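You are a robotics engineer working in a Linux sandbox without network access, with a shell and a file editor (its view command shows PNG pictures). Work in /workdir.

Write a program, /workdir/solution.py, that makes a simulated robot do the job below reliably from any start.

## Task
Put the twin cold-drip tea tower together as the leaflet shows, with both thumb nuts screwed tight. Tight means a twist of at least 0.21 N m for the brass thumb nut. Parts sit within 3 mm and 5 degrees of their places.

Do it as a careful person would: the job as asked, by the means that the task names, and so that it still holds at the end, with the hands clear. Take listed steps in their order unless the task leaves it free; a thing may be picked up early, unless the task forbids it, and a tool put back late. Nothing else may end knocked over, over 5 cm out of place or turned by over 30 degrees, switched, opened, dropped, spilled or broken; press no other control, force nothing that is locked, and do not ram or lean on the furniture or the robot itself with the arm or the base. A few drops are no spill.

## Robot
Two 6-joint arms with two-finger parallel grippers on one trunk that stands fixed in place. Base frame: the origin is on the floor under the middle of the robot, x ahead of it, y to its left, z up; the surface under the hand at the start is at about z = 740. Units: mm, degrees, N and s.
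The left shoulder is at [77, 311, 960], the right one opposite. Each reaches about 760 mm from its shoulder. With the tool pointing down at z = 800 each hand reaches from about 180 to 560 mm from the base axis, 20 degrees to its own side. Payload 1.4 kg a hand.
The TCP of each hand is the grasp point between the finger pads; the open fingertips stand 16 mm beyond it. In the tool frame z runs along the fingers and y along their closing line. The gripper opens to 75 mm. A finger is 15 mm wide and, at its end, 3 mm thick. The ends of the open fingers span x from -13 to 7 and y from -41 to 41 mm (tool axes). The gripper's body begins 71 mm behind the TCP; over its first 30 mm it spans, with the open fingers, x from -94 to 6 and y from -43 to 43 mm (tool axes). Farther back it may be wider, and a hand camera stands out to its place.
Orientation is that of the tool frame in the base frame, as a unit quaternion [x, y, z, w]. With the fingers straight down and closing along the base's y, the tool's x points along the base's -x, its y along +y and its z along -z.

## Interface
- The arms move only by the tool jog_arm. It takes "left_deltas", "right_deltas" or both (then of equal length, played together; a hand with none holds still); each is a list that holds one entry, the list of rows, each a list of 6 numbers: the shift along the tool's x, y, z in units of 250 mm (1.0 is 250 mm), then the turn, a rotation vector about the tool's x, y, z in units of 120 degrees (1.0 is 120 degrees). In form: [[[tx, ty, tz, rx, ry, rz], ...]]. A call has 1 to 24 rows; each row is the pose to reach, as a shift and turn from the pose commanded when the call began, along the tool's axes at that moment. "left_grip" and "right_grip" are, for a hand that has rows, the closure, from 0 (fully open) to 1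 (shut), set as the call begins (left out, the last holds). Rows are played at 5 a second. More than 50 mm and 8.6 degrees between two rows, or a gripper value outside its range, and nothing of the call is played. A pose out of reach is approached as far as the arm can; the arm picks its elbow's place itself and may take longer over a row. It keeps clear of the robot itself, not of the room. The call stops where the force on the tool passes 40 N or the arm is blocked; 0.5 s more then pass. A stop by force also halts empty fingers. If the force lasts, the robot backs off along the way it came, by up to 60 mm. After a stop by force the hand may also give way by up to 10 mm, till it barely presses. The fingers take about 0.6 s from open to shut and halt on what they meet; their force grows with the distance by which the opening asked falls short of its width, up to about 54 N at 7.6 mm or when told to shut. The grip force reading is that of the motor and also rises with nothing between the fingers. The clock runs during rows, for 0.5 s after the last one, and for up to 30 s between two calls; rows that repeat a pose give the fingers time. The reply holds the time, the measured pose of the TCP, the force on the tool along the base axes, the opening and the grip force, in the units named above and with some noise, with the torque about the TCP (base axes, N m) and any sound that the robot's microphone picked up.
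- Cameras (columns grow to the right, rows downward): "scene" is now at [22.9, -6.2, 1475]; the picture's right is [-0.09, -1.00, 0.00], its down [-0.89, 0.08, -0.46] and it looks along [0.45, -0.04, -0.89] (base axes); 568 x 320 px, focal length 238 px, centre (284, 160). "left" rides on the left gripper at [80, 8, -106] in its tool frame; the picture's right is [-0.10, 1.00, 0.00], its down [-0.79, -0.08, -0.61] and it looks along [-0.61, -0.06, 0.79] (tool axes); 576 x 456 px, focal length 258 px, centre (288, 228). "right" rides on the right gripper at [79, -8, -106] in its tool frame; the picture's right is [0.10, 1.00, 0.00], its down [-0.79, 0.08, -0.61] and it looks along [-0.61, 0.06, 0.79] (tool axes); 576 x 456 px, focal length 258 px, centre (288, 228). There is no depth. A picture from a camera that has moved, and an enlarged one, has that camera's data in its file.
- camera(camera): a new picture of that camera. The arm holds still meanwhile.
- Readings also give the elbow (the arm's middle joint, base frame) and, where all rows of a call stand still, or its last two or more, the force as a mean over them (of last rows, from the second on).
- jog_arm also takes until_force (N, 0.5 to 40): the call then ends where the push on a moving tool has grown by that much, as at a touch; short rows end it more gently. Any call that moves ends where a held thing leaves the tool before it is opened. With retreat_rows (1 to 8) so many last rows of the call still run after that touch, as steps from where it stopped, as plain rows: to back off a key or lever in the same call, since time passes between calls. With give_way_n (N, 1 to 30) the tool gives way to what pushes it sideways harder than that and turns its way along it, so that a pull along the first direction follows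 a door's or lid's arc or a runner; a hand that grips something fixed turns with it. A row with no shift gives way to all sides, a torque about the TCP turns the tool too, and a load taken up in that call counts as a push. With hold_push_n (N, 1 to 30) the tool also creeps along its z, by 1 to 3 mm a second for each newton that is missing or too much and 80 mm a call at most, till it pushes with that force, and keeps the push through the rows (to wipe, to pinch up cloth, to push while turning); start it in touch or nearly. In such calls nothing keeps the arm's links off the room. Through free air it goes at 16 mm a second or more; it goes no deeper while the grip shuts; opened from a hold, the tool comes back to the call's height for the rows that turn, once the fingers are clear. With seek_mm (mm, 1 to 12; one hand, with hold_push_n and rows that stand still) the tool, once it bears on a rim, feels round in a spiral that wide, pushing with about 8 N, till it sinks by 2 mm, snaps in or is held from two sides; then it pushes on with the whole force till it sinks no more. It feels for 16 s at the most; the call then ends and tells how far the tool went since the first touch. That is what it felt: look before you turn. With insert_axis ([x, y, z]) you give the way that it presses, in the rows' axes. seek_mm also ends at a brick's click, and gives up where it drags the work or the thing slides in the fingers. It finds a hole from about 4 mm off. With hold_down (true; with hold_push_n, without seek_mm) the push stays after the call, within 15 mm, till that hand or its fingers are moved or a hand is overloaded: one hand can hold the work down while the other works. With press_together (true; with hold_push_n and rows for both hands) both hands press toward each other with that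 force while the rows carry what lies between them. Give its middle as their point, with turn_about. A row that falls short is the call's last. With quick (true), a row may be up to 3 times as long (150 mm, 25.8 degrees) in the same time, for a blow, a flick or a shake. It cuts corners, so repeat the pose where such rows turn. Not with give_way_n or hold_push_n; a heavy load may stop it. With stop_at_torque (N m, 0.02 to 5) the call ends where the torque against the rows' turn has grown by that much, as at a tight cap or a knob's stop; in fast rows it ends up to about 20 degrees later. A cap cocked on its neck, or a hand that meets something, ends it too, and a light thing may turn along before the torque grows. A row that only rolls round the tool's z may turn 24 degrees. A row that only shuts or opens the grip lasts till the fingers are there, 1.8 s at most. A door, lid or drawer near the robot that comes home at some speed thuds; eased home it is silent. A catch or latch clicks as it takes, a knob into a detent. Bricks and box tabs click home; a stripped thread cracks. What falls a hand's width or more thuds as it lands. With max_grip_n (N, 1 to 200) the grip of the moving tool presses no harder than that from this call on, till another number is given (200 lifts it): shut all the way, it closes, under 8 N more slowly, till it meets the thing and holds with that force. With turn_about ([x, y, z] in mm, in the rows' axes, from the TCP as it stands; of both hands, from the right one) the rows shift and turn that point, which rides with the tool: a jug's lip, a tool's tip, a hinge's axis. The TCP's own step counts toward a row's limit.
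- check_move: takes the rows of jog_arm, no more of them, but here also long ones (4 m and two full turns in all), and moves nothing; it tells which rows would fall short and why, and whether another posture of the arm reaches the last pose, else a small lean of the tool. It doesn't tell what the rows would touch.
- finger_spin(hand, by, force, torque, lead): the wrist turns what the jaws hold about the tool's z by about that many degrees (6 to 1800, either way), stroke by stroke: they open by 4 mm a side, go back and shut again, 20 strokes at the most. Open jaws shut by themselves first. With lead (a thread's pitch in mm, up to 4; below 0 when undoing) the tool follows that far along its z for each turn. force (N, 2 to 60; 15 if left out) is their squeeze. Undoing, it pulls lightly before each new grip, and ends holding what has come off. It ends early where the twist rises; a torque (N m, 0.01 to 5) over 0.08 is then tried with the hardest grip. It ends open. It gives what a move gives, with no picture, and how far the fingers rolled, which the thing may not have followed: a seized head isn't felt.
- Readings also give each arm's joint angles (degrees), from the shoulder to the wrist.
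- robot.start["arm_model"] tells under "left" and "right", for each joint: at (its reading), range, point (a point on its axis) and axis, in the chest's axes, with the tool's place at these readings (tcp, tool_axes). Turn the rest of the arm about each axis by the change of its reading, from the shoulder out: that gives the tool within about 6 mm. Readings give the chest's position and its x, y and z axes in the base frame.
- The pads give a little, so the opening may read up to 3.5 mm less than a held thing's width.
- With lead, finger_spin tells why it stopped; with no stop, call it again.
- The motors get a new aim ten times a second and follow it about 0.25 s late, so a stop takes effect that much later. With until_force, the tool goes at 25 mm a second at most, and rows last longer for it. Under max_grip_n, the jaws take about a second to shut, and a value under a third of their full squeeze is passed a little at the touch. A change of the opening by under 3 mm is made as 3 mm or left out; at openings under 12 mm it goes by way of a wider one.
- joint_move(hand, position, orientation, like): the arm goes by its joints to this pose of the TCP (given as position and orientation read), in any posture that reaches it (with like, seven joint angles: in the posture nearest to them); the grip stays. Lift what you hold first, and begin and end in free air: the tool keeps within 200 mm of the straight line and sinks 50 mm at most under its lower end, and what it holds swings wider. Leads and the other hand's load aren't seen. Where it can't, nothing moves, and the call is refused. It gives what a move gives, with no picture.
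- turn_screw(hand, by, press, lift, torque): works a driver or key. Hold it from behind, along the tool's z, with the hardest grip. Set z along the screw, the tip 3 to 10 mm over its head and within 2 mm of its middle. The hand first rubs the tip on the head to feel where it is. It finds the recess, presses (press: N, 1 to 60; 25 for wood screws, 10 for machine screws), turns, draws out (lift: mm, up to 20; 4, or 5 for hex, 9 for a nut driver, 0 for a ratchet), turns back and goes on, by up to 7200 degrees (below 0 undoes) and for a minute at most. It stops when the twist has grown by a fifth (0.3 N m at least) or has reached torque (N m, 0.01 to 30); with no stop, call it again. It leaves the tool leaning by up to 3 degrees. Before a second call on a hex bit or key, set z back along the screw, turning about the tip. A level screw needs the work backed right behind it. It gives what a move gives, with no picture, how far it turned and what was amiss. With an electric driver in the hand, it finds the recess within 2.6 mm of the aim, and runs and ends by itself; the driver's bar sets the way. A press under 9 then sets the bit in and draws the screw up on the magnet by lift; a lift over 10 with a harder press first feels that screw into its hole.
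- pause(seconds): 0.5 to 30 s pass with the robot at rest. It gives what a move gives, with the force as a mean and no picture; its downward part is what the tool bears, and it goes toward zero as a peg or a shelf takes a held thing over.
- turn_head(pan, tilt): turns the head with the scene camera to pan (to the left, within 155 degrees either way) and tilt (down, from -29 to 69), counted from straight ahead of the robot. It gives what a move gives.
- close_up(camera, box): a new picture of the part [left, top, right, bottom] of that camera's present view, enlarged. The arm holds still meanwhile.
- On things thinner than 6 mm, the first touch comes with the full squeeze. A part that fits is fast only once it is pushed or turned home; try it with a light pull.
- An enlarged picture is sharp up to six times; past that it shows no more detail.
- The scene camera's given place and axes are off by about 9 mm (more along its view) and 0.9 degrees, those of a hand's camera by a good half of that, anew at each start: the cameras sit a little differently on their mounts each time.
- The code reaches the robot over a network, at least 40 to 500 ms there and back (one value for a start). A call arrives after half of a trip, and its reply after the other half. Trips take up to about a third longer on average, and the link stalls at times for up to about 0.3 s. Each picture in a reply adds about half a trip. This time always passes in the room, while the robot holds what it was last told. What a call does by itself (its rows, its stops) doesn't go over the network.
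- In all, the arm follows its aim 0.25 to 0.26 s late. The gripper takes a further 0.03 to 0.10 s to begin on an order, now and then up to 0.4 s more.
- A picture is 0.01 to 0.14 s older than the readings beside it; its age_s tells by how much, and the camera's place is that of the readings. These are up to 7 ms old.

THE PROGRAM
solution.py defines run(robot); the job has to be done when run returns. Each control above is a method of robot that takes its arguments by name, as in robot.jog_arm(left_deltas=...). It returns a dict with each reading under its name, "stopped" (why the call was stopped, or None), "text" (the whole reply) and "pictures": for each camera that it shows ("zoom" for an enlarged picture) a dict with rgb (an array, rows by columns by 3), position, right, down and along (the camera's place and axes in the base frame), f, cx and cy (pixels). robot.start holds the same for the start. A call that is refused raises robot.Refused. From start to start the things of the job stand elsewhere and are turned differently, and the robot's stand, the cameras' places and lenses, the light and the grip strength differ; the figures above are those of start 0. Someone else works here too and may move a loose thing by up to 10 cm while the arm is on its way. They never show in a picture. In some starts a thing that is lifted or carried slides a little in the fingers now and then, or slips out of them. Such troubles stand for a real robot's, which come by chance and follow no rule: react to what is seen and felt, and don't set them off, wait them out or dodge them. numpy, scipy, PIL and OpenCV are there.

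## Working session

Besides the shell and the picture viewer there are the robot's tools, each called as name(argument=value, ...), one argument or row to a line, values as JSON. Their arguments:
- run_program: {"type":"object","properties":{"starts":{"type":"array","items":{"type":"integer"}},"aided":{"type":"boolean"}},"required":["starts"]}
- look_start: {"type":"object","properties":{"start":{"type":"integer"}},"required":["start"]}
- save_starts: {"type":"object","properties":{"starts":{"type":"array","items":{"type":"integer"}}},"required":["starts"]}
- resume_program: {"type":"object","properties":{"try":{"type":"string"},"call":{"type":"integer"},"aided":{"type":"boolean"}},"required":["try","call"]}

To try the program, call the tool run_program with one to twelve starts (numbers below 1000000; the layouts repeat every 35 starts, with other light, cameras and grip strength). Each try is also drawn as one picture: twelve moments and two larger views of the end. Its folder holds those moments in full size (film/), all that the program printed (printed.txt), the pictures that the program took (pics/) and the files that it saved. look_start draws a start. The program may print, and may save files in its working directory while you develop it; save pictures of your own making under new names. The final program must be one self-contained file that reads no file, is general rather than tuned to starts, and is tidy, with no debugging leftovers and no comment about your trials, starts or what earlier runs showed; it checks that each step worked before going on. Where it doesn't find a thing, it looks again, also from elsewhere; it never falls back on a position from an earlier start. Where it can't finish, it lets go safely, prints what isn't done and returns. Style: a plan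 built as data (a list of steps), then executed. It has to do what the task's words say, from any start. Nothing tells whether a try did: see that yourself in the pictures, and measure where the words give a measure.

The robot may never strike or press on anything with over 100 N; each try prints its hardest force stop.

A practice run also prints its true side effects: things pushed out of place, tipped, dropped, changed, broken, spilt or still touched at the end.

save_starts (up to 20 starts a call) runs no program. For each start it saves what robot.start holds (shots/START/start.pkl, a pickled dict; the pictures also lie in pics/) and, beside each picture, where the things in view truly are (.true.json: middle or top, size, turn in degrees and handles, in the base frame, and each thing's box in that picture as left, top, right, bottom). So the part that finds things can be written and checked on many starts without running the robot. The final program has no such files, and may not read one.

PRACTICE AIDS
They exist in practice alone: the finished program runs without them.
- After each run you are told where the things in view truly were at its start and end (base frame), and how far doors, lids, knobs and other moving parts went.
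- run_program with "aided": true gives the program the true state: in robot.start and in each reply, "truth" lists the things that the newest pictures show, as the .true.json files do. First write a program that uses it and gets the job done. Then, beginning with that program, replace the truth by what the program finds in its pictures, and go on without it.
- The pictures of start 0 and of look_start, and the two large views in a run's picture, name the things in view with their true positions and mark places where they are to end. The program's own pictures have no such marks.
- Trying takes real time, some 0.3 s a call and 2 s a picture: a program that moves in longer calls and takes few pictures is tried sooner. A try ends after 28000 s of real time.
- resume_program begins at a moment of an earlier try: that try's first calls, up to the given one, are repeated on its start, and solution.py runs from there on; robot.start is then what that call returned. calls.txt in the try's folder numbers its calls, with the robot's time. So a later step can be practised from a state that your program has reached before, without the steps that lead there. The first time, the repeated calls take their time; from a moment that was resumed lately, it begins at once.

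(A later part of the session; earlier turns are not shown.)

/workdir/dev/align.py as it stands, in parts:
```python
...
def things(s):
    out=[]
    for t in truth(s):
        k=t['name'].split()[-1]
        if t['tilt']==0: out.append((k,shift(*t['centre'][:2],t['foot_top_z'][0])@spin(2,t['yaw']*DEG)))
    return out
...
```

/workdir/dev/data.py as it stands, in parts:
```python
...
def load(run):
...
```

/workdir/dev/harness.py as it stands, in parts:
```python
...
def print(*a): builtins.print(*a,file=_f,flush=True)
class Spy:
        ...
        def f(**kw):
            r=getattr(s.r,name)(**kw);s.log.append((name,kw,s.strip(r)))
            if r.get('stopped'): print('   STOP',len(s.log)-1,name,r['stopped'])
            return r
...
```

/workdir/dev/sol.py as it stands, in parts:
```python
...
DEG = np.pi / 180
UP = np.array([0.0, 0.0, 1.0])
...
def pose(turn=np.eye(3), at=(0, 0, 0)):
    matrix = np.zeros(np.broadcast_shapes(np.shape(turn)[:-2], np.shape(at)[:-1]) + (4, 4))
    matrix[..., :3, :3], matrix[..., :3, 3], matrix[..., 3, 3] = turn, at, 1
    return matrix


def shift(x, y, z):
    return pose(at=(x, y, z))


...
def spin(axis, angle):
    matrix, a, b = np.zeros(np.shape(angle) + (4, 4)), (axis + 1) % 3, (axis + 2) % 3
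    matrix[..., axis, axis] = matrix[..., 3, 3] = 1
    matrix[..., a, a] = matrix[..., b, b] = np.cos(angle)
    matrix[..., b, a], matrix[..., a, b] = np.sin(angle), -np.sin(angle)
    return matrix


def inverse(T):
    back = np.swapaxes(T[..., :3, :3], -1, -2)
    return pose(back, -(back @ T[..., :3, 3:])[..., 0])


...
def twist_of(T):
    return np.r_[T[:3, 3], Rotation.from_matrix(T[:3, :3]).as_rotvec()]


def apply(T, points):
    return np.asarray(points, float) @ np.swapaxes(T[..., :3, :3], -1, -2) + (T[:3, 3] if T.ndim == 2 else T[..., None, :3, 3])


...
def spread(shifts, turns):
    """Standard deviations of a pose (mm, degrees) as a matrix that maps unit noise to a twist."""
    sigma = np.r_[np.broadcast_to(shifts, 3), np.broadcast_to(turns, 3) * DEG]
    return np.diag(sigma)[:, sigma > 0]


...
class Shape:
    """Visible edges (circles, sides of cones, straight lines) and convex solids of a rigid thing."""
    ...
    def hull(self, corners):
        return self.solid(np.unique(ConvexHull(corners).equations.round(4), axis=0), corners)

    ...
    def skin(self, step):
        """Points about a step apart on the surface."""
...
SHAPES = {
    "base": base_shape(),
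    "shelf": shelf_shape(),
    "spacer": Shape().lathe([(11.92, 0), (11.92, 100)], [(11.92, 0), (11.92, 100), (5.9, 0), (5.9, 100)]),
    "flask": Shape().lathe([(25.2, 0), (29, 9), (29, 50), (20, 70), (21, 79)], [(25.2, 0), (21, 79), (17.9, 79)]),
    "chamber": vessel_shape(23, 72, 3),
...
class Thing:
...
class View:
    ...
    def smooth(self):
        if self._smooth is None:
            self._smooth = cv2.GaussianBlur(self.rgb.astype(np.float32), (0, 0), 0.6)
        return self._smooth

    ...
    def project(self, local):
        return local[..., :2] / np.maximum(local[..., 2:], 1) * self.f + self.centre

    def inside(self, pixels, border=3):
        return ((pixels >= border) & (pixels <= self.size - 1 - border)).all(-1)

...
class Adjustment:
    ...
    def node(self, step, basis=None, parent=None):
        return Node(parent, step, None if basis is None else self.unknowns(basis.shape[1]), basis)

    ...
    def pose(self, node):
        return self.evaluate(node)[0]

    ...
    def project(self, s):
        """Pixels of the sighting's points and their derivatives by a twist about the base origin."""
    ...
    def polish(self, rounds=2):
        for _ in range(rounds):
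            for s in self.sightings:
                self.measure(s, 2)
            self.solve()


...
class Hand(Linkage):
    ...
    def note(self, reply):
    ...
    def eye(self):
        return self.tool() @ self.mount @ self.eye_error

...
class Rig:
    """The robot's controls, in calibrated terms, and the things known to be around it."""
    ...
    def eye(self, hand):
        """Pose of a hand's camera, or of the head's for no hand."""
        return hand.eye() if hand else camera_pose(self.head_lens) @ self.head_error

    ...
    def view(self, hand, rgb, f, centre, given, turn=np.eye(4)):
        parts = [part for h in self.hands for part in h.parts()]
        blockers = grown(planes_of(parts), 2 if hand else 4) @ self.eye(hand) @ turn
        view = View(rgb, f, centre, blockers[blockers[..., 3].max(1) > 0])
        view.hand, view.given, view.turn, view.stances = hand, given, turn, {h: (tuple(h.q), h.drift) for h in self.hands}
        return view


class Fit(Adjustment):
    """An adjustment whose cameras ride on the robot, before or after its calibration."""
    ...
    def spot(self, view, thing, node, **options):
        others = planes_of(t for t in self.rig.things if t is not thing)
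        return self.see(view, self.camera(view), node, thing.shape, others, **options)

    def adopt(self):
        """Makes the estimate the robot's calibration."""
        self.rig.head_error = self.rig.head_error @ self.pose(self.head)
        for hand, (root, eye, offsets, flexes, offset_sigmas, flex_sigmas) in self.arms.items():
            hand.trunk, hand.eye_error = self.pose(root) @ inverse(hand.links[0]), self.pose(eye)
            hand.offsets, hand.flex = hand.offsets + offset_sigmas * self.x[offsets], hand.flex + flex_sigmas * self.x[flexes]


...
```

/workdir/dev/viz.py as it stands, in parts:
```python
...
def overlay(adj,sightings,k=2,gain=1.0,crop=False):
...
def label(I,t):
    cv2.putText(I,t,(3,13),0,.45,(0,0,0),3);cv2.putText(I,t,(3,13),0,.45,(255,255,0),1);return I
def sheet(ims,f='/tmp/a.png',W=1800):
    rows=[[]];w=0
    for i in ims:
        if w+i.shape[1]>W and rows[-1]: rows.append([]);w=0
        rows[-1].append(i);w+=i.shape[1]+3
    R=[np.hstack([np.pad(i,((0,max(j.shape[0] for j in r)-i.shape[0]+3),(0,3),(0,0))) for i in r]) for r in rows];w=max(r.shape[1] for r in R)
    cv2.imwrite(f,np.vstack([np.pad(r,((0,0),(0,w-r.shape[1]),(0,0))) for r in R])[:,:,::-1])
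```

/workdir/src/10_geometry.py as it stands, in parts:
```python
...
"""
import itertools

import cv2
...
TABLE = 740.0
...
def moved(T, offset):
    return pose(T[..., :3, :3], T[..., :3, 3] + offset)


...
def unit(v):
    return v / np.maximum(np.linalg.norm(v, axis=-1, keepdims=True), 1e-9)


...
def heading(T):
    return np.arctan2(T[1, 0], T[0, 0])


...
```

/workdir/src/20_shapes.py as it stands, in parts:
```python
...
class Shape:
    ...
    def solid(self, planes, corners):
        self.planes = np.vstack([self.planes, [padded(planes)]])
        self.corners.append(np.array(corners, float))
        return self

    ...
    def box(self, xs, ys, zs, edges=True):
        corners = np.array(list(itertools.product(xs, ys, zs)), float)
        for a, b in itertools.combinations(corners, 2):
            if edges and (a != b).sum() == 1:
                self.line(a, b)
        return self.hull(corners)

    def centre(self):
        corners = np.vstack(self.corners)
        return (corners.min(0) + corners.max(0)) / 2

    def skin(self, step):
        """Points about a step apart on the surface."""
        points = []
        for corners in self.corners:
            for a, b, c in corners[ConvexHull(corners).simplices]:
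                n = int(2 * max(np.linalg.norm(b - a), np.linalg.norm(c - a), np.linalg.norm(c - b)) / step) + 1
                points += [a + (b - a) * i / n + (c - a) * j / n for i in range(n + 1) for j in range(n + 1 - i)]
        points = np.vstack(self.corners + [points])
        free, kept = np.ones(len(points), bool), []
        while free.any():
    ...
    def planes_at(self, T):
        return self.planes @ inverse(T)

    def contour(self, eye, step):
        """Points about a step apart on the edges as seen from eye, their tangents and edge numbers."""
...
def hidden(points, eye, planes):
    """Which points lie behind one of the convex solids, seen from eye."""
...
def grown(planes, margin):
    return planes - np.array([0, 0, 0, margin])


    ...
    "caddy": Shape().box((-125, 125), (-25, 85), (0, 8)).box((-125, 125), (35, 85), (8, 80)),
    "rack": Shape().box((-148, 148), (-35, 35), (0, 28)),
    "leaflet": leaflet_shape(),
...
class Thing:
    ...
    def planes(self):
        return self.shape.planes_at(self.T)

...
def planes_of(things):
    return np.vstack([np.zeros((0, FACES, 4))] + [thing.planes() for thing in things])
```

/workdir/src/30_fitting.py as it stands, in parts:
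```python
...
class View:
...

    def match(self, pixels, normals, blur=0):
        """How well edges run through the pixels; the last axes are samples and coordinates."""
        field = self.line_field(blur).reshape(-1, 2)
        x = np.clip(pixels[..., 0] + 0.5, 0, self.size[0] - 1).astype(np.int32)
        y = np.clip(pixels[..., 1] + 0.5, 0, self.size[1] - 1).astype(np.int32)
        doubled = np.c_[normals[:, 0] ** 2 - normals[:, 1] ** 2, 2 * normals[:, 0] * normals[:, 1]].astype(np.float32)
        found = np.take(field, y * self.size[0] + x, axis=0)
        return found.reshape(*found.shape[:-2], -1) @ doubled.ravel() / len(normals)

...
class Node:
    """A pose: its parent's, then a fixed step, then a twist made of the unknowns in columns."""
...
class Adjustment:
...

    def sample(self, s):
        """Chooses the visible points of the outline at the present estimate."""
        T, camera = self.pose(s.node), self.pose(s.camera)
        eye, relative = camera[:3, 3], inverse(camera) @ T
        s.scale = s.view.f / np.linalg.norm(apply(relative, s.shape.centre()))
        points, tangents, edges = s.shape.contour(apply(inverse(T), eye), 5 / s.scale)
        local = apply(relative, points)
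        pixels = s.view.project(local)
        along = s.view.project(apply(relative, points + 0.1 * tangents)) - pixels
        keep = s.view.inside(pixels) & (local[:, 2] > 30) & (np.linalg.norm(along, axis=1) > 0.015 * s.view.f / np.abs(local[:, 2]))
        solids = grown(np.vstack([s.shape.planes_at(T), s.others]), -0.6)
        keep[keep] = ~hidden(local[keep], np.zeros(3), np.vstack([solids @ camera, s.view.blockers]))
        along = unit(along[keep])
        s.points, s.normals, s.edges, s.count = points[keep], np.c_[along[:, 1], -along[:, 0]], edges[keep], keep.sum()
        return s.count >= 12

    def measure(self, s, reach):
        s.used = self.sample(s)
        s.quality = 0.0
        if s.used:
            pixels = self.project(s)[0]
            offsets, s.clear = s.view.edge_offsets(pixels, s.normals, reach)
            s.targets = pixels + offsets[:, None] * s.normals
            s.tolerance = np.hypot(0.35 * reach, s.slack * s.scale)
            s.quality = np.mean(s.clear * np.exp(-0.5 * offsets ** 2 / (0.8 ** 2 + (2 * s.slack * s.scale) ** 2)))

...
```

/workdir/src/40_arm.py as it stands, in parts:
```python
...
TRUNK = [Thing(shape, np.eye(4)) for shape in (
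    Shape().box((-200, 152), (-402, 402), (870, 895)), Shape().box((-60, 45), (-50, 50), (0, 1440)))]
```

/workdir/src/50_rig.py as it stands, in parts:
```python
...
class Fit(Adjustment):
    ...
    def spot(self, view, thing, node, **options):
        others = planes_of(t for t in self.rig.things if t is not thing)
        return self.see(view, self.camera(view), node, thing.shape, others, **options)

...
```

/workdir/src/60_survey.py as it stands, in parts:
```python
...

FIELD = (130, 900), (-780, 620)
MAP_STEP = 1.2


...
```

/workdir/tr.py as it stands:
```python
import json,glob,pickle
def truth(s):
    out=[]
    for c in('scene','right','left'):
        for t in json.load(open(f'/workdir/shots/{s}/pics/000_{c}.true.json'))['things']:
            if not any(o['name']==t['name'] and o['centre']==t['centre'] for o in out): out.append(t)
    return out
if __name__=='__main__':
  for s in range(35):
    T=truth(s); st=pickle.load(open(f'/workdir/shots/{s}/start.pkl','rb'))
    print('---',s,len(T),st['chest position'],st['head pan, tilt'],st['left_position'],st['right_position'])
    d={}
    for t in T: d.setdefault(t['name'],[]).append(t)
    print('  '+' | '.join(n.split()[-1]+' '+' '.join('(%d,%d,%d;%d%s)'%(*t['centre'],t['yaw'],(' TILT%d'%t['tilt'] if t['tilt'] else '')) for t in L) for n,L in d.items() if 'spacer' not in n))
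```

View /tmp/a.png

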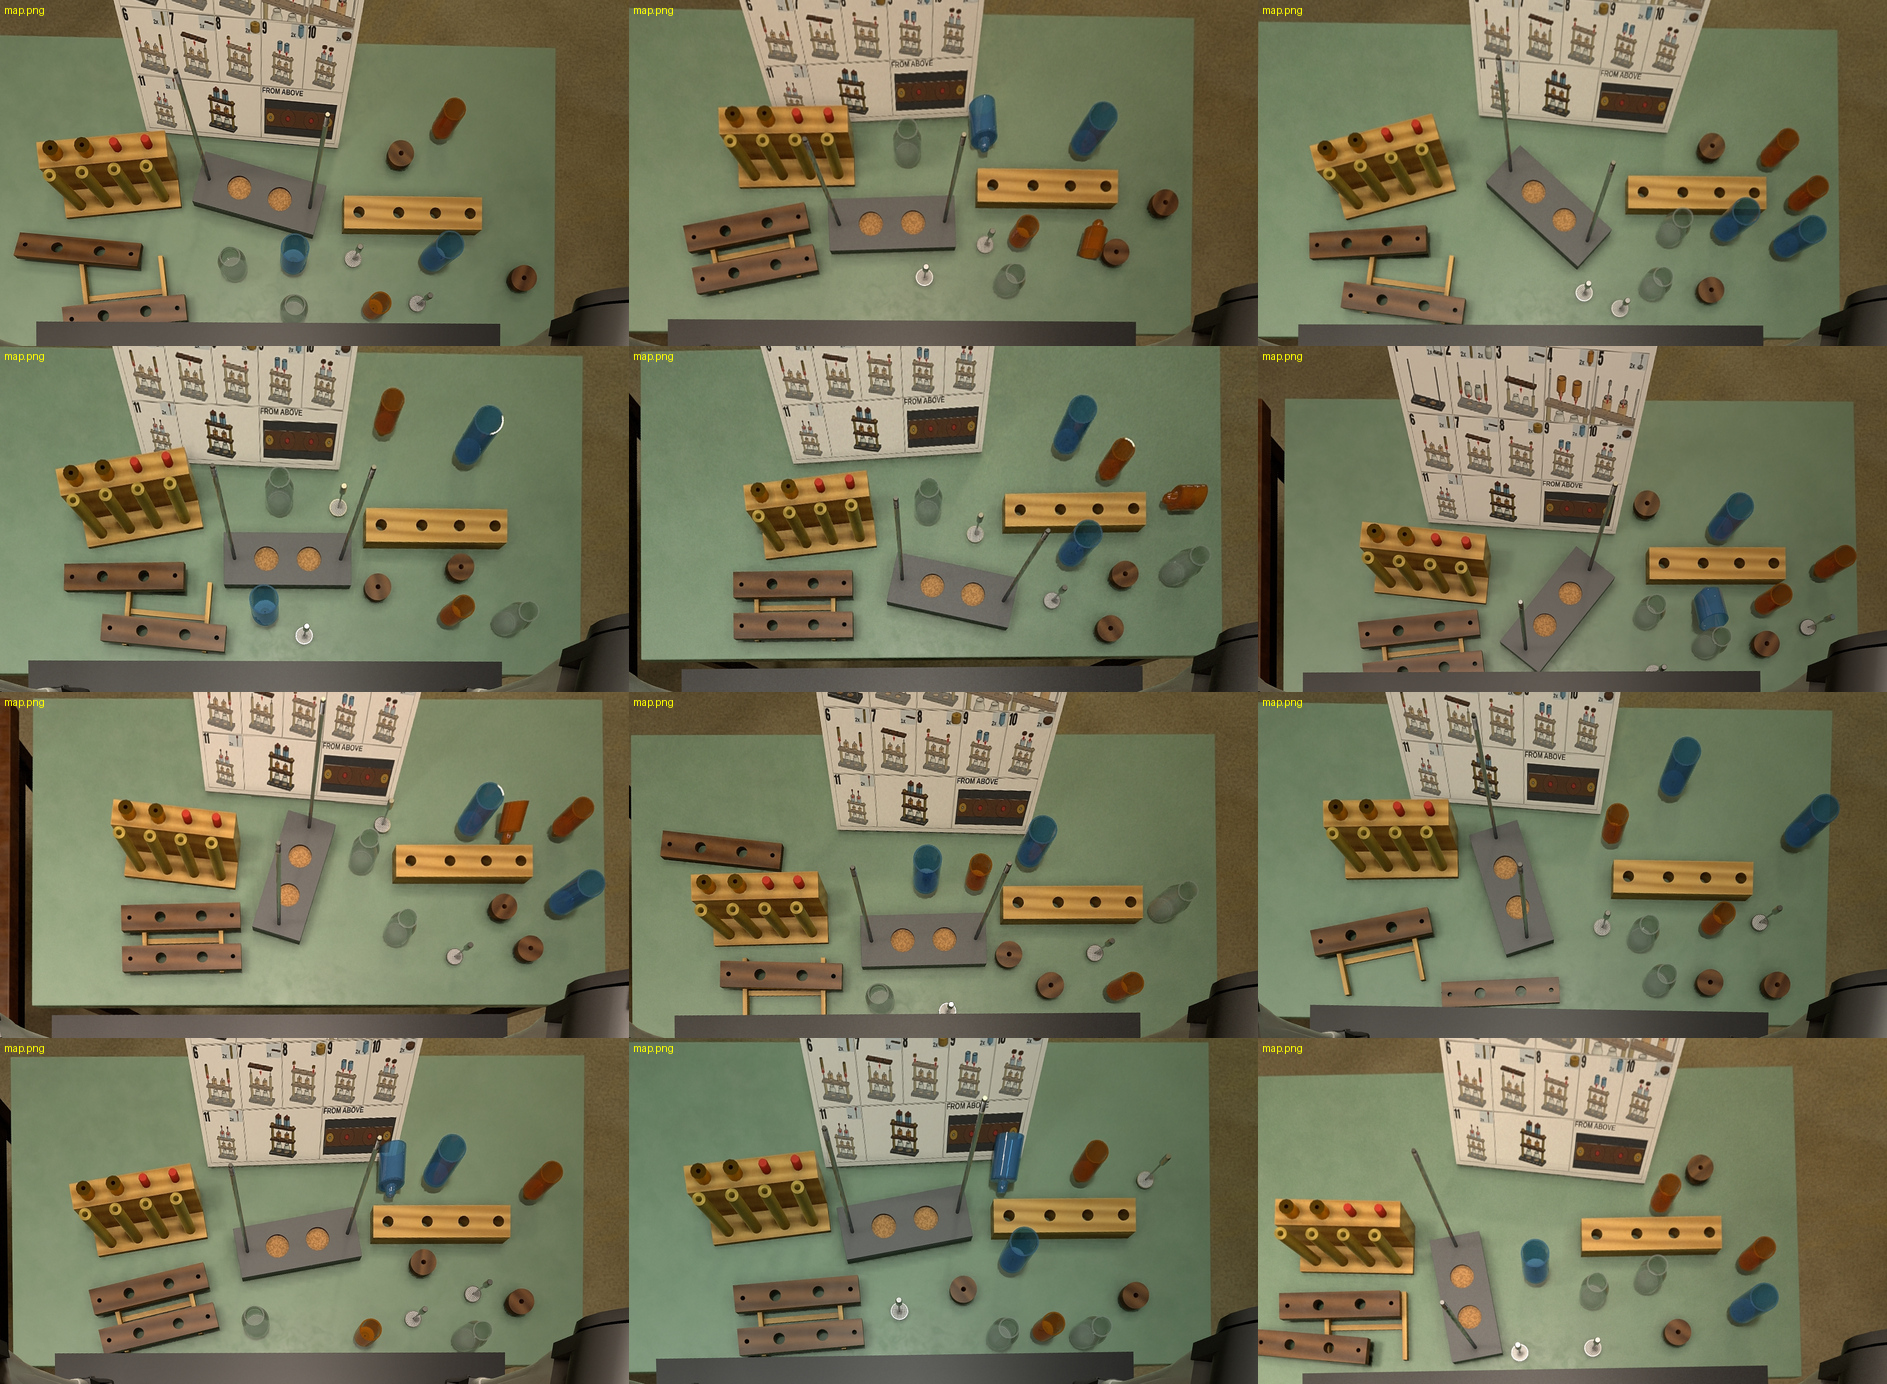

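```bash
cd /workdir; export OPENBLAS_NUM_THREADS=1; cat > dev/maps.py <<'E'
import sys,pickle,time,glob;sys.path[:0]=['/workdir/dev','/workdir']
from sol import *
import sol
from viz import *
from tr import truth
np.set_printoptions(precision=2,suppress=True,linewidth=170)
RUNS=sorted(glob.glob('/workdir/runs/01[01]_start*'))
def offline(run):
    s=int(run.split('start')[1]);log=pickle.load(open(run+'/log.pkl','rb'));st=pickle.load(open(f'/workdir/shots/{s%35}/start.pkl','rb'))
    class R: start=st
    rig=Rig(R);r=[x[2] for x in log if 'left_position' in x[2]][-1]
    for h in rig.hands: h.note(r)
    rig.head_lens=dict([x[2] for x in log if x[0]=='camera'][-1]['pictures']['scene'],rgb=st['pictures']['scene']['rgb']);m=pickle.load(open(run+'/map.pkl','rb'))
    mk=lambda: rig.view(None,cv2.imread(run+'/map.png')[:,:,::-1].copy(),m['f'],m['centre'],m['given'],m['turn'])
    return s,rig,mk
def true_things(s):
    out=[]
    for t in truth(s%35):
        k=t['name'].split()[-1]
        if t['tilt']==0: out.append(Thing(SHAPES[k],shift(*t['centre'][:2],t['foot_top_z'][0])@spin(2,t['yaw']*DEG),k))
    sp=[t for t in out if t.kind=='spacer'];C=pose(sp[0].T[:3,:3],np.mean([t.T[:3,3] for t in sp],0)-8*UP)
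    if len(sp)==4: out+=[Thing(SHAPES['caddy'],C,'caddy')]+[Thing(SHAPES['nut'],C@shift(x,60,80),'nut') for x in(-90,-30)]
    return out
def truth_calibrate(rig,mk,s):
    v=mk();rig.things=true_things(s);f=Fit(rig,False)
    for t in sorted(rig.things,key=lambda t:t.kind!='base'): f.spot(v,t,f.node(t.T,spread((.4,.4,0),(0,0,.4))))
    f.polish();f.adopt();return f
if __name__=='__main__':
  C={}
  for run in RUNS:
    s,rig,mk=offline(run);f=truth_calibrate(rig,mk,s);v=mk();cam=rig.eye(None)@v.turn
    L=np.log(v.smooth()+4);g=(L[...,1]-L[...,0]>.1)&(L[...,1]>L[...,2]);tab=np.median(L[g],0);L=L-tab;L=np.dstack([L[...,0]-L[...,1],L[...,2]-L[...,1],L[...,1]])
    print(s,'head',twist_of(rig.head_error)/[1,1,1,DEG,DEG,DEG],'tab',np.exp(tab),'grain %.2f'%v.grain,' '.join('%.2f'%g.quality for g in f.sightings))
    C.setdefault('table',[]).append(L[g][::500])
    for t in rig.things:
        big=max(t.shape.corners,key=lambda c:ConvexHull(c).volume);P=big.mean(0)+.7*(Shape().hull(big).skin(np.ptp(big,axis=0).max()/5)-big.mean(0)) if len(big)<10 else big.mean(0)+(big-big.mean(0))*np.random.rand(len(big),1)*.8
        px=v.project(apply(inverse(cam)@t.T,P));px=px[v.inside(px)].round().astype(int);C.setdefault(t.kind,[]).append(L[px[:,1],px[:,0]])
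    if s==0:
        for k,b in dict(rack=(660,330,880,365),leaflet=(400,100,650,140)).items(): C[k]=[L[b[1]:b[3],b[0]:b[2]].reshape(-1,3)]
  for k,c in C.items(): c=np.vstack(c);print(k,*np.percentile(c,[10,50,90],axis=0).T)
E
python3 dev/maps.py
```

```text
0 head [ -2.22  -1.82 -10.15   0.14   0.31   0.19] tab [112.72 130.17 103.98] grain 1.77 0.90 0.71 0.85 0.81 0.80 0.73 0.67 0.65 0.64 0.89 0.85 0.79 0.78 0.75 0.67 0.86 0.63 0.86 0.86
3 head [-4.04 -1.53 -8.94 -0.31 -0.02  0.01] tab [102.66 116.23  87.26] grain 1.32 0.85 0.71 0.90 0.84 0.79 0.80 0.69 0.72 0.56 0.93 0.83 0.84 0.73 0.76 0.76 0.66 0.92 0.91
13 head [-0.95 -4.66 -5.46  0.74  0.56  0.01] tab [108.  121.   91.9] grain 0.88 0.93 0.42 0.86 0.88 0.83 0.75 0.77 0.52 0.91 0.81 0.81 0.81 0.70 0.89 0.93 0.69 0.92 0.90
21 head [-6.17 -1.48  4.34  0.06  0.44  0.2 ] tab [114.99 129.52  96.99] grain 1.64 0.92 0.85 0.94 0.87 0.86 0.80 0.84 0.77 0.74 0.92 0.95 0.87 0.84 0.80 0.83 0.74 0.64 0.94 0.93
24 head [ -1.54  -4.85 -20.87  -0.68   0.02   0.08] tab [123.86 138.95 106.03] grain 0.94 0.92 0.83 0.92 0.87 0.90 0.75 0.88 0.78 0.85 0.87 0.82 0.82 0.76 0.75 0.72 0.68 0.94 0.94
27 head [ 0.97 -9.56 10.03  0.74  0.32  0.92] tab [134.3 150.6 114.5] grain 1.75 0.87 0.87 0.84 0.79 0.68 0.70 0.88 0.73 0.85 0.85 0.78 0.80 0.79 0.87 0.72 0.62 0.88 0.87
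39 head [-2.56 -9.28  3.46 -0.35  1.11 -0.67] tab [114.32 128.53  96.69] grain 0.97 0.90 0.61 0.88 0.86 0.81 0.88 0.67 0.71 0.94 0.86 0.86 0.86 0.76 0.82 0.75 0.67 0.94 0.94
41 head [-2.19 -3.31  4.93  0.42  0.57 -0.39] tab [117.7  134.11 101.72] grain 1.36 0.92 0.89 0.80 0.74 0.73 0.65 0.89 0.67 0.81 0.86 0.80 0.76 0.69 0.67 0.87 0.64 0.84 0.87
45 head [ 2.1  -2.87 -2.44  0.02 -0.51  0.59] tab [117.64 135.17 104.82] grain 1.73 0.91 0.79 0.87 0.78 0.82 0.65 0.80 0.71 0.92 0.87 0.83 0.82 0.74 0.86 0.67 0.64 0.88 0.88
5 head [-1.39 -6.1   8.32 -0.62  0.51 -0.54] tab [112.17 125.16  92.51] grain 1.21 0.90 0.83 0.90 0.84 0.75 0.75 0.72 0.80 0.89 0.77 0.77 0.74 0.76 0.89 0.67 0.88 0.86
55 head [-5.91 -3.58 -9.81  0.39  0.21  0.05] tab [130.2  145.07 110.75] grain 1.30 0.90 0.80 0.91 0.84 0.81 0.75 0.67 0.74 0.71 0.87 0.91 0.80 0.83 0.74 0.85 0.63 0.89 0.89
58 head [-0.22 -4.85 -7.68 -0.76 -0.66 -0.82] tab [112.65 129.73  99.86] grain 1.11 0.86 0.87 0.95 0.85 0.81 0.74 0.79 0.84 0.67 0.88 0.93 0.83 0.86 0.77 0.88 0.80 0.67 0.94 0.93
61 head [ 4.78  1.56 16.93 -0.72  1.38  0.4 ] tab [107.97 130.41 102.42] grain 0.92 0.91 0.77 0.90 0.85 0.86 0.82 0.85 0.91 0.83 0.94 0.83 0.84 0.83 0.79 0.78 0.68 0.92 0.91
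8 head [ 9.73  3.76 10.1  -0.63  0.81 -0.41] tab [120.03 137.72 106.07] grain 1.19 0.91 0.88 0.86 0.84 0.81 0.73 0.88 0.74 0.93 0.94 0.85 0.83 0.85 0.79 0.91 0.64 0.91 0.92
table [-0.02  0.    0.02] [-0.03  0.    0.04] [-0.14 -0.    0.12]
base [0.16 0.17 0.46] [-0.25  0.19  0.2 ] [-0.23 -0.18 -0.11]
shelf [0.35 0.4  0.46] [-0.09  0.    0.07] [-0.49 -0.36 -0.21]
spacer [0.3  0.35 0.41] [-1.13 -0.98 -0.83] [-0.86 -0.73 -0.54]
flask [0.02 0.05 0.09] [0.04 0.08 0.12] [-0.26 -0.17  0.04]
chamber [0.71 0.8  0.99] [-1.78 -1.28 -0.69] [-1.19 -0.96 -0.6 ]
filter [0.16 0.18 0.19] [0.15 0.18 0.2 ] [-0.36  0.07  0.27]
tank [-0.53 -0.37 -0.22] [0.37 0.46 0.56] [-0.83 -0.63 -0.2 ]
lid [0.43 0.5  0.71] [-0.3  -0.17 -0.06] [-1.72 -0.67 -0.48]
needle [1.24 1.44 1.57] [-0.56 -0.29 -0.05] [-1.53 -1.19 -0.72]
caddy [0.35 0.47 0.65] [-1.2  -0.54 -0.31] [-1.   -0.52  0.1 ]
nut [0.49 0.53 0.71] [-1.99 -1.57 -0.94] [-1.03 -0.85 -0.67]
rack [0.38 0.41 0.46] [-0.66 -0.37 -0.31] [-1.06  0.07  0.18]
leaflet [0.18 0.19 0.21] [0.1  0.13 0.14] [-0.22  0.27  0.34]
```

```bash
cd /workdir; export OPENBLAS_NUM_THREADS=1; python3 - <<'E'
s=open('src/30_fitting.py').read()
old=s[s.index("    def sample(self, s):"):s.index("    def measure(self, s, reach):")]
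new='''    def sample(self, s):
        s.points, s.normals, s.edges, s.scale = s.view.outline(self.pose(s.camera), s.shape, self.pose(s.node), s.others)
        s.count = len(s.points)
        return s.count >= 12

'''
s=s.replace(old,new)
s=s.replace('''    def match(self, pixels, normals, blur=0):''','''    def visible(self, camera, local, solids):
        """Which points, given in the camera's frame, are in the picture with nothing before them."""
        keep = self.inside(self.project(local)) & (local[:, 2] > 30)
        keep[keep] = ~hidden(local[keep], np.zeros(3), np.vstack([solids @ camera, self.blockers]))
        return keep

    def outline(self, camera, shape, T, others, spacing=5):
        """The visible points of a shape's edges, their normals in the picture, their edge numbers, and pixels per mm."""
        relative = inverse(camera) @ T
        scale = self.f / np.linalg.norm(apply(relative, shape.centre()))
        points, tangents, edges = shape.contour(inverse(relative)[:3, 3], spacing / scale)
        local = apply(relative, points)
        along = self.project(apply(relative, points + 0.1 * tangents)) - self.project(local)
        keep = self.visible(camera, local, grown(np.vstack([shape.planes_at(T), others]), -0.6))
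        keep &= np.linalg.norm(along, axis=1) * np.abs(local[:, 2]) > 0.015 * self.f
        return points[keep], unit(along[keep])[:, ::-1] * (1, -1), edges[keep], scale

    def tints(self, pixels):
        """Logarithms of red and of blue over green."""
        x, y = np.moveaxis(np.clip(pixels + 0.5, 0, self.size - 1).astype(np.int32), -1, 0)
        logs = np.log(self.smooth()[y, x] + 4)
        return logs[..., ::2] - logs[..., 1:2]

    def match(self, pixels, normals, blur=0):''')
open('src/30_fitting.py','w').write(s)
s=open('src/20_shapes.py').read()
s=s.replace('''    def centre(self):
        corners = np.vstack(self.corners)
        return (corners.min(0) + corners.max(0)) / 2

    def skin(self, step):
        """Points about a step apart on the surface."""
        points = []
        for corners in self.corners:
            for a, b, c in corners[ConvexHull(corners).simplices]:
                n = int(2 * max(np.linalg.norm(b - a), np.linalg.norm(c - a), np.linalg.norm(c - b)) / step) + 1
                points += [a + (b - a) * i / n + (c - a) * j / n for i in range(n + 1) for j in range(n + 1 - i)]
        points = np.vstack(self.corners + [points])
''','''    @functools.cache
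    def centre(self):
        corners = np.vstack(self.corners)
        return (corners.min(0) + corners.max(0)) / 2

    @functools.cache
    def core(self):
        """Points well inside the bulkiest solid."""
        corners = max(self.corners, key=lambda c: ConvexHull(c).volume)
        shares = np.random.default_rng(0).dirichlet(np.full(len(corners), 2 / len(corners)), 30)
        return 0.9 * shares @ corners + 0.1 * corners.mean(0)

    @functools.cache
    def skin(self, step):
        """Points about a step apart on the surface."""
        points = list(self.corners)
        for corners in self.corners:
            for triangle in corners[ConvexHull(corners).simplices]:
                n = int(2 * np.linalg.norm(np.ptp(triangle, axis=0)) / step) + 1
                i, j = np.tril_indices(n + 1)
                points.append(np.c_[n - i, j, i - j] @ triangle / n)
        points = np.vstack(points)
''')
s=s.replace('''    "rack": Shape().box((-148, 148), (-35, 35), (0, 28)),''','''    "rack": Shape().box((-148, 148), (-35, 35), (0, 28)),''')
open('src/20_shapes.py','w').write(s)
s=open('src/10_geometry.py').read()
s=s.replace("import itertools\n","import functools\nimport itertools\n")
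open('src/10_geometry.py','w').write(s)
s=open('src/60_survey.py').read()
s=s.replace("FIELD = (130, 900), (-780, 620)\nMAP_STEP = 1.2\n",'''FIELD = (110, 900), (-760, 680)
MAP_STEP = 1.2

# Logarithms of red and of blue over green, against the table's, and how far each may stray.
TINTS = {
    "base": (0.18, 0.19, 0.08, 0.10), "shelf": (0.38, 0.00, 0.16, 0.22), "spacer": (0.34, -0.85, 0.16, 0.45),
    "flask": (0.06, 0.08, 0.08, 0.09), "chamber": (0.85, -1.10, 0.35, 0.80), "filter": (0.17, 0.17, 0.08, 0.10),
    "tank": (-0.37, 0.47, 0.28, 0.22), "lid": (0.50, -0.13, 0.22, 0.28), "needle": (1.30, -0.25, 0.55, 0.50),
    "nut": (0.55, -1.30, 0.22, 0.75), "caddy": (0.45, -0.70, 0.20, 0.50), "rack": (0.42, -0.45, 0.14, 0.30),
    "leaflet": (0.19, 0.13, 0.08, 0.10),
}
# The headings, in degrees, at which the things that are not round are looked for.
HEADINGS = {"base": (0, 180), "shelf": (0, 180), "rack": (0, 180), "caddy": (-180, 0), "leaflet": (-130, -50)}
CADDY_PLACES = ([("spacer", x, 0, 8) for x in (-90, -30, 30, 90)] + [("nut", x, 60, 80) for x in (-90, -30)]
                + [("needle", x, 60, 3) for x in (30, 90)])
''')
s+='''

def resting_poses(kind, toppled):
    """The ways in which a thing may rest on the table with its middle over the origin."""
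    shape = SHAPES[kind]
    if kind in HEADINGS:
        turns = spin(2, np.arange(*HEADINGS[kind], 3) * DEG)
    elif toppled:
        tilts = {"tank": (55, 72, 90), "chamber": (55, 72, 90), "filter": (100,), "needle": (85,), "nut": (90,)}.get(kind, (90,))
        turns = [spin(2, a * DEG) @ spin(1, tilt * DEG) for tilt in tilts for a in range(0, 360, 12)]
        turns += [spin(1, np.pi)] * (kind in ("lid", "flask", "tank", "chamber"))
    else:
        turns = [np.eye(4)]
    lift = 9 if kind == "shelf" else 0
    return [moved(T, np.r_[-apply(T, shape.centre())[:2], TABLE + lift - apply(T, np.vstack(shape.corners))[:, 2].min()]) for T in turns]


def standing(T):
    return T[2, 2] > np.cos(12 * DEG)


def loose_node(fit, thing, reach):
    """A node for a thing at rest whose place is known to within about the reach."""
    middle, upright = thing.centre(), standing(thing.T)
    if thing.kind == "shelf":
        doubts = spread((reach, reach, 5), (5, 3, reach / 2))
    elif thing.kind in HEADINGS:
        doubts = spread((reach, reach, 0), (0, 0, reach / 2))
    elif upright:
        doubts = spread((reach, reach, 3 if thing.kind in ("tank", "chamber") else 0.5), (0.7, 0.7, 0))
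    else:
        doubts = spread((reach, reach, 2.5), 1.5 * reach)
    about = pose(spin(2, heading(thing.T))[:3, :3], middle)
    return Node(fit.node(about, doubts), inverse(about) @ thing.T)


def scan(rig, view, kind, poses, region):
    """Tries the poses all over a region of the table; gives those that look most like the thing, best first."""
    shape, camera, others = SHAPES[kind], rig.eye(view.hand) @ view.turn, planes_of(rig.things)
    back, big = inverse(camera), kind in HEADINGS
    step = 8 if big else 3.5
    spots = np.stack(np.meshgrid(np.arange(*region[0], step), np.arange(*region[1], step), 0), -1).reshape(-1, 3)
    ground = apply(back, spots[::max(1, len(spots) // 1500)] + TABLE * UP)
    ground = ground[view.visible(camera, ground, np.vstack([others, planes_of(TRUNK)]))]
    if len(ground) < 20:
        return []
    wanted = view.table_tint(view.project(ground)) + TINTS[kind][:2]

    def likeness(local):
        return 1 / (1 + (((view.tints(view.project(local)) - wanted) / TINTS[kind][2:]) ** 2).sum(-1) ** 2)

    middles = apply(back, spots + apply(poses[0], shape.core()).mean(0))
    near = np.array([(0, 0, 0), (1, 0, 0), (-1, 0, 0), (0, 1, 0), (0, -1, 0)]) * (25 if big else 9)
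    keep = view.inside(view.project(middles), -15) & (np.max([likeness(middles + d) for d in near], 0) > 0.5)
    spots, found = spots[keep], []
    offsets = (spots @ camera[:3, :3]).astype(np.float32)[:, None]
    cell_size = (0.3 if big else 0.16) * np.median(np.linalg.norm(ground, axis=1))
    cells = np.floor(spots[:, :2] / cell_size) @ (1, 1000)
    colours = np.array([likeness(apply(back @ T, shape.core()[:16]).astype(np.float32) + offsets).mean(1) for T in poses])
    ranked = sorted(((colours[k, cells == cell].max(), k, cell) for k in range(len(poses)) for cell in np.unique(cells)), reverse=True)
    solids = np.vstack([others, planes_of(TRUNK)])
    for best, k, cell in ranked[:400]:
        if best < 0.3:
            break
        members = np.flatnonzero((cells == cell) & (colours[k] > 0.55 * best))
        middle = spots[members].mean(0)
        T = moved(poses[k], middle)
        points, normals, _, scale = view.outline(camera, shape, T, solids[:0], 14 if big else 7)
        if len(points) >= 10:
            local = apply(back @ T, points).astype(np.float32) + offsets[members] - (middle @ camera[:3, :3]).astype(np.float32)
            blur = min((0, 1.2, 2.5, 5), key=lambda b: abs(b - 0.4 * step * scale))
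            scores = view.match(view.project(local), normals, blur) * (0.4 + 0.6 * colours[k, members])
            for _ in range(2):
                at = spots[members[scores.argmax()]]
                found.append((scores.max(), moved(poses[k], at)))
                scores[np.linalg.norm(spots[members] - at, axis=1) < 30] = 0
    return sorted(found, key=lambda entry: -entry[0])


def overlaps(thing, others):
    inner = apply(thing.T, thing.shape.core())
    return any(((other.planes() @ np.c_[inner, np.ones(len(inner))].T).max(1).min(0) < -1).mean() > 0.1 for other in others)


def find(rig, view, kind, count, region=FIELD, toppled=False, calibrated=True):
    """Adds up to count things of a kind that the view shows and that are not known yet."""
    poses = resting_poses(kind, False) + (resting_poses(kind, True) if toppled else [])
    fitted, tried = [], []
    for score, T in scan(rig, view, kind, poses, region):
        thing = Thing(SHAPES[kind], T, kind)
        if len(tried) >= 4 * count + 2 or score < 0.06:
            break
        if sum(np.linalg.norm(thing.centre() - centre) < 30 for centre in tried) < 3 and not overlaps(thing, rig.things):
            tried.append(thing.centre())
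            fit = Fit(rig, calibrated)
            node = loose_node(fit, thing, 5)
            sighting = fit.spot(view, thing, node, least=0.5)
            thing.T = fit.pose(node)
            if sighting.used:
                fitted.append((sighting.quality + score, thing))
            print("   ", kind, thing.centre(), round(np.degrees(np.arccos(min(1,thing.T[2,2])))), "%.2f %.2f" % (score, sighting.quality), sighting.count) if DEBUG else 0
    added = []
    for _, thing in sorted(fitted, key=lambda entry: -entry[0]):
        if len(added) < count and not overlaps(thing, rig.things):
            added.append(thing)
            rig.things.append(thing)
    return added
DEBUG=False
'''
open('src/60_survey.py','w').write(s)
s=open('src/30_fitting.py').read()
s=s.replace('''    def match(self, pixels, normals, blur=0):''','''    def table_tint(self, pixels):
        tints = self.tints(pixels)
        return np.median(tints[np.abs(tints - np.median(tints, 0)).max(1) < 0.3], 0)

    def match(self, pixels, normals, blur=0):''')
open('src/30_fitting.py','w').write(s)
s=open('src/50_rig.py').read()
s=s.replace("others = planes_of(t for t in self.rig.things if t is not thing)","others = planes_of(t for t in self.rig.things + TRUNK if t is not thing)")
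open('src/50_rig.py','w').write(s)
s=open('src/40_arm.py').read()
s=s.replace("(-200, 152), (-402, 402)","(-200, 162), (-402, 402)")
open('src/40_arm.py','w').write(s)
E
python3 build.py; cat > dev/t_find.py <<'E'
from maps import *
sol.DEBUG='-v' in sys.argv
ims=[]
for run in RUNS:
    if len(sys.argv)>2 and run.split('start')[1] not in sys.argv: continue
    s,rig,mk=offline(run);v=mk();t0=time.time();tt=[]
    for k,n in(('base',1),('leaflet',1),('caddy',1),('rack',1),('shelf',2)):
        a=find(rig,v,k,n,calibrated=False);tt.append(time.time()-t0)
        if k=='caddy' and a: rig.things+=[Thing(SHAPES[k],a[0].T@shift(*p),k) for k,*p in CADDY_PLACES]
    big=[t for t in rig.things if t.kind in('leaflet','rack')];first=list(rig.things)
    truth_calibrate(rig,mk,s);TT=rig.things;v=mk();rig.things=[t for t in TT if t.kind in('base','shelf','caddy','spacer')];rig.things+=big;t0=time.time()
    err=[(t.kind,int(min([np.linalg.norm(t.centre()-u.centre()) for u in first if u.kind==t.kind]+[999]))) for t in TT if t.kind in('base','shelf','caddy')]
    f=Fit(rig)
    for t in big: n=loose_node(f,t,15);f.spot(v,t,n);t.T=f.pose(n)
    for k in('tank','chamber','lid','filter','flask'): find(rig,v,k,2,toppled=k in('tank','chamber'));tt.append(time.time()-t0)
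    err+=[(k,int(min([np.linalg.norm(np.array(t['centre'])-u.centre()) for u in rig.things if u.kind==k]+[999]))) for t in truth(s%35) if (k:=t['name'].split()[-1]) in('tank','chamber','lid','filter','flask')]
    print(s,len(first),len([t for t in rig.things if t.kind in('tank','chamber','lid','filter','flask')]),' '.join('%s%d'%(a[:2],b) for a,b in err),np.array(tt).round(1))
    f=Fit(rig);ims.append(label(overlay(f,[f.spot(v,t,f.node(t.T),least=-1) for t in rig.things],.55),str(s)))
sheet(ims,W=1950)
E
python3 dev/t_find.py -v 0 13
```

```text
    base [ 126. -752.  872.] 0 1.09 0.00 0
    base [ 126. -752.  872.] 0 1.01 0.00 0
    base [ 126. -744.  872.] 0 0.89 0.00 0
    base [ 158. -760.  872.] 0 0.71 0.00 0
    base [433.35  -0.38 872.  ] 0 0.67 0.90 255
    base [433.35   0.12 872.  ] 0 0.65 0.90 254
    leaflet [711.2   39.32 872.5 ] 0 1.04 0.92 88
    leaflet [717.79  39.61 872.5 ] 0 0.95 0.92 88
    leaflet [711.14  39.92 872.5 ] 0 0.89 0.92 88
    leaflet [702.  128.  872.5] 0 0.81 0.45 81
    leaflet [702.  128.  872.5] 0 0.79 0.50 79
    leaflet [711.23 -56.1  872.5 ] 0 0.75 0.65 86
    caddy [484.34 271.99 780.  ] 0 0.99 0.63 256
    caddy [484.53 271.7  780.  ] 0 0.98 0.63 256
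    caddy [484.48 272.48 780.  ] 0 0.82 0.62 256
    caddy [492.3  233.92 780.  ] 0 0.60 0.63 243
    caddy [476.68 310.08 780.  ] 0 0.59 0.61 256
    caddy [492.16 233.45 780.  ] 0 0.58 0.64 243
    rack [ 461.83 -294.32  754.  ] 0 1.23 0.78 156
    rack [ 461.86 -294.    754.  ] 0 1.10 0.78 156
    rack [ 455.13 -294.82  754.  ] 0 0.98 0.78 156
    rack [ 462.58 -268.05  754.  ] 0 0.92 0.80 154
    rack [ 462.72 -267.81  754.  ] 0 0.83 0.81 154
    rack [ 455.72 -268.75  754.  ] 0 0.67 0.81 156
    shelf [230. 264. 755.] 0 0.98 0.00 0
    shelf [230. 264. 755.] 0 0.94 0.00 0
    shelf [230. 264. 755.] 0 0.86 0.00 0
    shelf [318.36 272.13 755.19] 2 0.82 0.97 44
    shelf [318.65 272.61 754.27] 2 0.82 0.97 39
    shelf [318.53 272.76 754.2 ] 2 0.73 0.96 48
    shelf [318. 320. 755.] 0 0.60 0.26 177
    shelf [222. 328. 755.] 0 0.60 0.00 0
    shelf [230. 304. 755.] 0 0.59 0.00 0
    shelf [318. 304. 755.] 0 0.59 0.39 174
    tank [ 647.24 -367.67  785.27] 0 0.97 0.65 70
    tank [ 665.31 -377.88  786.1 ] 178 0.85 0.57 58
    tank [ 680.5 -389.   768. ] 90 0.77 0.41 69
    tank [ 684.  -385.5  768. ] 90 0.73 0.41 69
    tank [ 341.54 -354.62  767.77] 89 0.69 0.86 38
    tank [ 330.5 -347.   776.7] 55 0.66 0.45 56
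    tank [ 330.5 -350.5  776.7] 55 0.63 0.46 65
    tank [ 698.  -392.5  776.7] 55 0.62 0.35 48
    tank [ 652.5 -371.5  776.7] 55 0.61 0.41 67
    tank [ 638.5 -361.   776.7] 55 0.59 0.38 67
    chamber [ 490.92 -512.4   773.39] 0 0.91 0.69 56
    chamber [ 662.45 -458.37  775.12] 0 0.88 0.71 52
    chamber [ 512.5 -536.   763. ] 90 0.82 0.45 57
    chamber [ 691.5  -478.43  763.02] 91 0.77 0.51 52
    chamber [ 498.36 -520.54  763.57] 92 0.73 0.53 49
    chamber [ 686.   -474.3   768.16] 91 0.70 0.50 52
    chamber [ 509. -536.  763.] 90 0.70 0.47 57
    chamber [ 656.   -455.5   766.87] 55 0.68 0.30 38
    chamber [ 690.9  -477.52  763.57] 91 0.66 0.51 52
    chamber [ 491.65 -513.17  772.58] 0 0.64 0.69 56
    lid [ 267.5 -441.5  749.5] 0 0.99 0.00 0
    lid [ 246.5 -350.5  749.5] 0 0.93 0.00 0
    lid [ 246.5 -340.   749.5] 0 0.37 0.00 0
    lid [582.5 192.  749.5] 0 0.29 0.00 6
    lid [470.5 199.  749.5] 0 0.21 0.36 33
    lid [708.5 622.5 749.5] 0 0.19 0.00 11
    lid [880.  342.5 749.5] 0 0.17 0.28 26
    lid [880.  391.5 749.5] 0 0.16 0.27 31
    lid [ 313.  -700.5  749.5] 0 0.16 0.25 17
    lid [869.5 328.5 749.5] 0 0.16 0.22 26
    filter [ 264.  -203.5  773.3] 0 0.77 0.00 0
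    filter [ 361.   -232.8   773.29] 0 0.71 0.66 57
    filter [866.  213.  773.3] 0 0.41 0.00 0
    filter [880.  111.5 773.3] 0 0.39 0.00 0
    filter [894.  -81.  773.3] 0 0.39 0.00 0
    filter [638.5 234.  773.3] 0 0.38 0.37 13
    filter [ 866.  -123.   773.3] 0 0.37 0.00 0
    filter [ 659.5 -165.   773.3] 0 0.36 0.38 34
    filter [768.  269.  773.3] 0 0.36 0.00 5
    filter [ 820.5 -193.   773.3] 0 0.35 0.00 8
    flask [ 372.08 -522.7   779.46] 0 0.74 0.74 56
    flask [250.  -70.5 779.5] 0 0.71 0.00 0
    flask [ 323.5 -207.   779.5] 0 0.40 0.39 47
    flask [ 239.5 -179.   779.5] 0 0.39 0.00 0
    flask [ 614.  -424.   779.5] 0 0.36 0.29 53
    flask [218.5 -67.  779.5] 0 0.34 0.00 0
    flask [260.5 108.  779.5] 0 0.27 0.00 0
    flask [453.   66.  779.5] 0 0.23 0.17 42
    flask [ 371.35 -521.75  779.57] 0 0.22 0.76 56
    flask [ 435.5 -119.5  779.5] 0 0.22 0.32 59
0 13 6 ba6 sh84 sh6 ca8 fl467 ch1 fi1 ta1 li999 fl0 ch4 fi101 [1.6 2.1 3.  3.8 4.8 0.8 1.5 1.7 2.  2.3]
    base [ 126. -736.  872.] 0 0.79 0.00 0
    base [886. 248. 872.] 0 0.76 0.37 103
    base [886. 248. 872.] 0 0.76 0.43 106
    base [886. 256. 872.] 0 0.76 0.39 105
    base [878. 144. 872.] 0 0.66 0.49 116
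    base [854. 256. 872.] 0 0.65 0.44 111
    leaflet [578.14  30.31 872.5 ] 0 1.02 0.97 112
    leaflet [584.44  30.68 872.5 ] 0 0.97 0.98 112
    leaflet [590.84  29.83 872.5 ] 0 0.90 0.97 112
    leaflet [692.21  16.95 872.5 ] 0 0.89 0.73 90
    leaflet [694.21  47.48 872.5 ] 0 0.88 0.79 90
    leaflet [817.3   -9.53 872.5 ] 0 0.86 0.74 66
    caddy [390.47 232.08 780.  ] 0 1.14 0.67 247
    caddy [391.88 232.07 780.  ] 0 0.98 0.64 164
    caddy [391.51 233.02 780.  ] 0 0.95 0.66 183
    caddy [342. 232. 780.] 0 0.67 0.28 151
    caddy [384.45 195.55 780.  ] 0 0.66 0.64 174
    caddy [392.13 208.34 780.  ] 0 0.64 0.63 178
    rack [ 399.98 -386.26  754.  ] 0 1.26 0.89 108
    rack [ 406.9  -385.47  754.  ] 0 1.25 0.89 153
    rack [ 399.96 -386.04  754.  ] 0 1.19 0.89 153
    rack [ 401.18 -360.64  754.  ] 0 0.89 0.96 62
    rack [ 401.72 -360.77  754.  ] 0 0.88 0.97 55
    rack [ 405.81 -410.14  754.  ] 0 0.88 0.87 153
    shelf [262. 256. 755.] 0 0.98 0.00 0
    shelf [262. 256. 755.] 0 0.91 0.00 0
    shelf [262. 256. 755.] 0 0.90 0.00 0
    shelf [262. 296. 755.] 0 0.64 0.00 0
    shelf [262. 296. 755.] 0 0.62 0.00 0
    shelf [262. 296. 755.] 0 0.60 0.00 0
    shelf [270. 208. 755.] 0 0.56 0.00 0
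    shelf [270. 208. 755.] 0 0.49 0.00 3
    shelf [270. 208. 755.] 0 0.47 0.00 8
    shelf [222. 320. 755.] 0 0.42 0.00 0
    tank [ 499.58 -415.82  784.82] 1 0.91 0.72 74
    tank [ 322.57 -381.77  774.1 ] 67 0.81 0.69 86
    tank [ 512.57 -426.9   786.58] 178 0.71 0.61 62
    tank [ 527.86 -441.95  767.65] 87 0.63 0.59 71
    tank [ 292.  -364.5  776.7] 55 0.61 0.35 84
    tank [ 321.83 -380.82  776.15] 67 0.61 0.72 85
    tank [ 544.  -452.   776.7] 55 0.60 0.39 52
    tank [ 322.51 -381.63  774.31] 68 0.57 0.72 86
    tank [ 500.91 -416.86  783.33] 1 0.57 0.73 74
    tank [ 540.5 -455.5  776.7] 55 0.53 0.41 52
    chamber [ 331.06 -512.29  774.19] 0 1.06 0.81 60
    chamber [ 411.02 -646.5   774.15] 0 0.97 0.81 56
    chamber [ 428.12 -674.15  763.18] 89 0.84 0.52 52
    chamber [ 342.47 -533.35  767.5 ] 79 0.83 0.55 59
    chamber [ 344.28 -536.72  763.32] 79 0.80 0.54 59
    chamber [ 428.5 -672.5  763. ] 90 0.76 0.48 52
    chamber [ 344.5 -536.   763. ] 90 0.67 0.50 58
    chamber [730.65 583.73 766.52] 57 0.66 0.59 27
    chamber [ 400.5 -658.5  763. ] 90 0.65 0.47 56
    chamber [673.13 584.24 766.62] 54 0.64 0.57 26
    lid [ 557.47 -253.76  749.47] 0 0.97 0.92 46
    lid [ 244.67 -516.35  749.5 ] 0 0.95 0.96 13
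    lid [ 243.  -504.5  749.5] 0 0.52 0.00 11
    lid [ 782.  -207.   749.5] 0 0.28 0.00 0
    lid [369.  174.5 749.5] 0 0.25 0.42 29
    lid [ 803.  -102.   749.5] 0 0.24 0.00 0
    lid [449.5 598.  749.5] 0 0.24 0.15 28
    lid [ 771.5 -161.5  749.5] 0 0.22 0.00 0
    lid [386.64 329.04 749.46] 0 0.19 0.51 29
    lid [ 817.  -273.5  749.5] 0 0.18 0.36 28
    filter [ 285.93 -621.61  773.33] 1 0.70 0.80 48
    filter [852.  293.5 773.3] 0 0.52 0.00 3
    filter [887.  300.5 773.3] 0 0.51 0.00 3
    filter [ 796.  -140.5  773.3] 0 0.47 0.00 0
    filter [820.5 286.5 773.3] 0 0.43 0.00 3
    filter [ 509.  -175.5  773.3] 0 0.43 0.44 42
    filter [ 183.5 -270.   773.3] 0 0.43 0.00 0
    filter [ 894.  -242.   773.3] 0 0.37 0.00 0
    filter [ 513.48 -170.98  773.34] 0 0.36 0.55 37
    filter [726.  265.5 773.3] 0 0.35 0.00 6
    flask [ 307.14 -250.21  779.52] 1 0.81 0.78 60
    flask [ 241.43 -383.62  779.51] 1 0.77 0.89 27
    flask [ 274.5 -221.   779.5] 0 0.41 0.36 49
    flask [ 225.5 -350.5  779.5] 0 0.37 0.00 9
    flask [222.   87.  779.5] 0 0.31 0.00 6
    flask [383.   66.  779.5] 0 0.29 0.23 58
    flask [ 246.5 -112.5  779.5] 0 0.27 0.33 32
    flask [187.   69.5 779.5] 0 0.26 0.00 0
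    flask [208.  -88.  779.5] 0 0.25 0.00 0
    flask [435.5  62.5 779.5] 0 0.24 0.28 52
13 11 10 ba999 sh999 sh999 ca17 fl1 ch2 fi344 ta0 li0 fl0 ta1 li0 [2.8 3.6 4.7 5.6 7.  1.  2.5 2.8 3.1 3.5]
```

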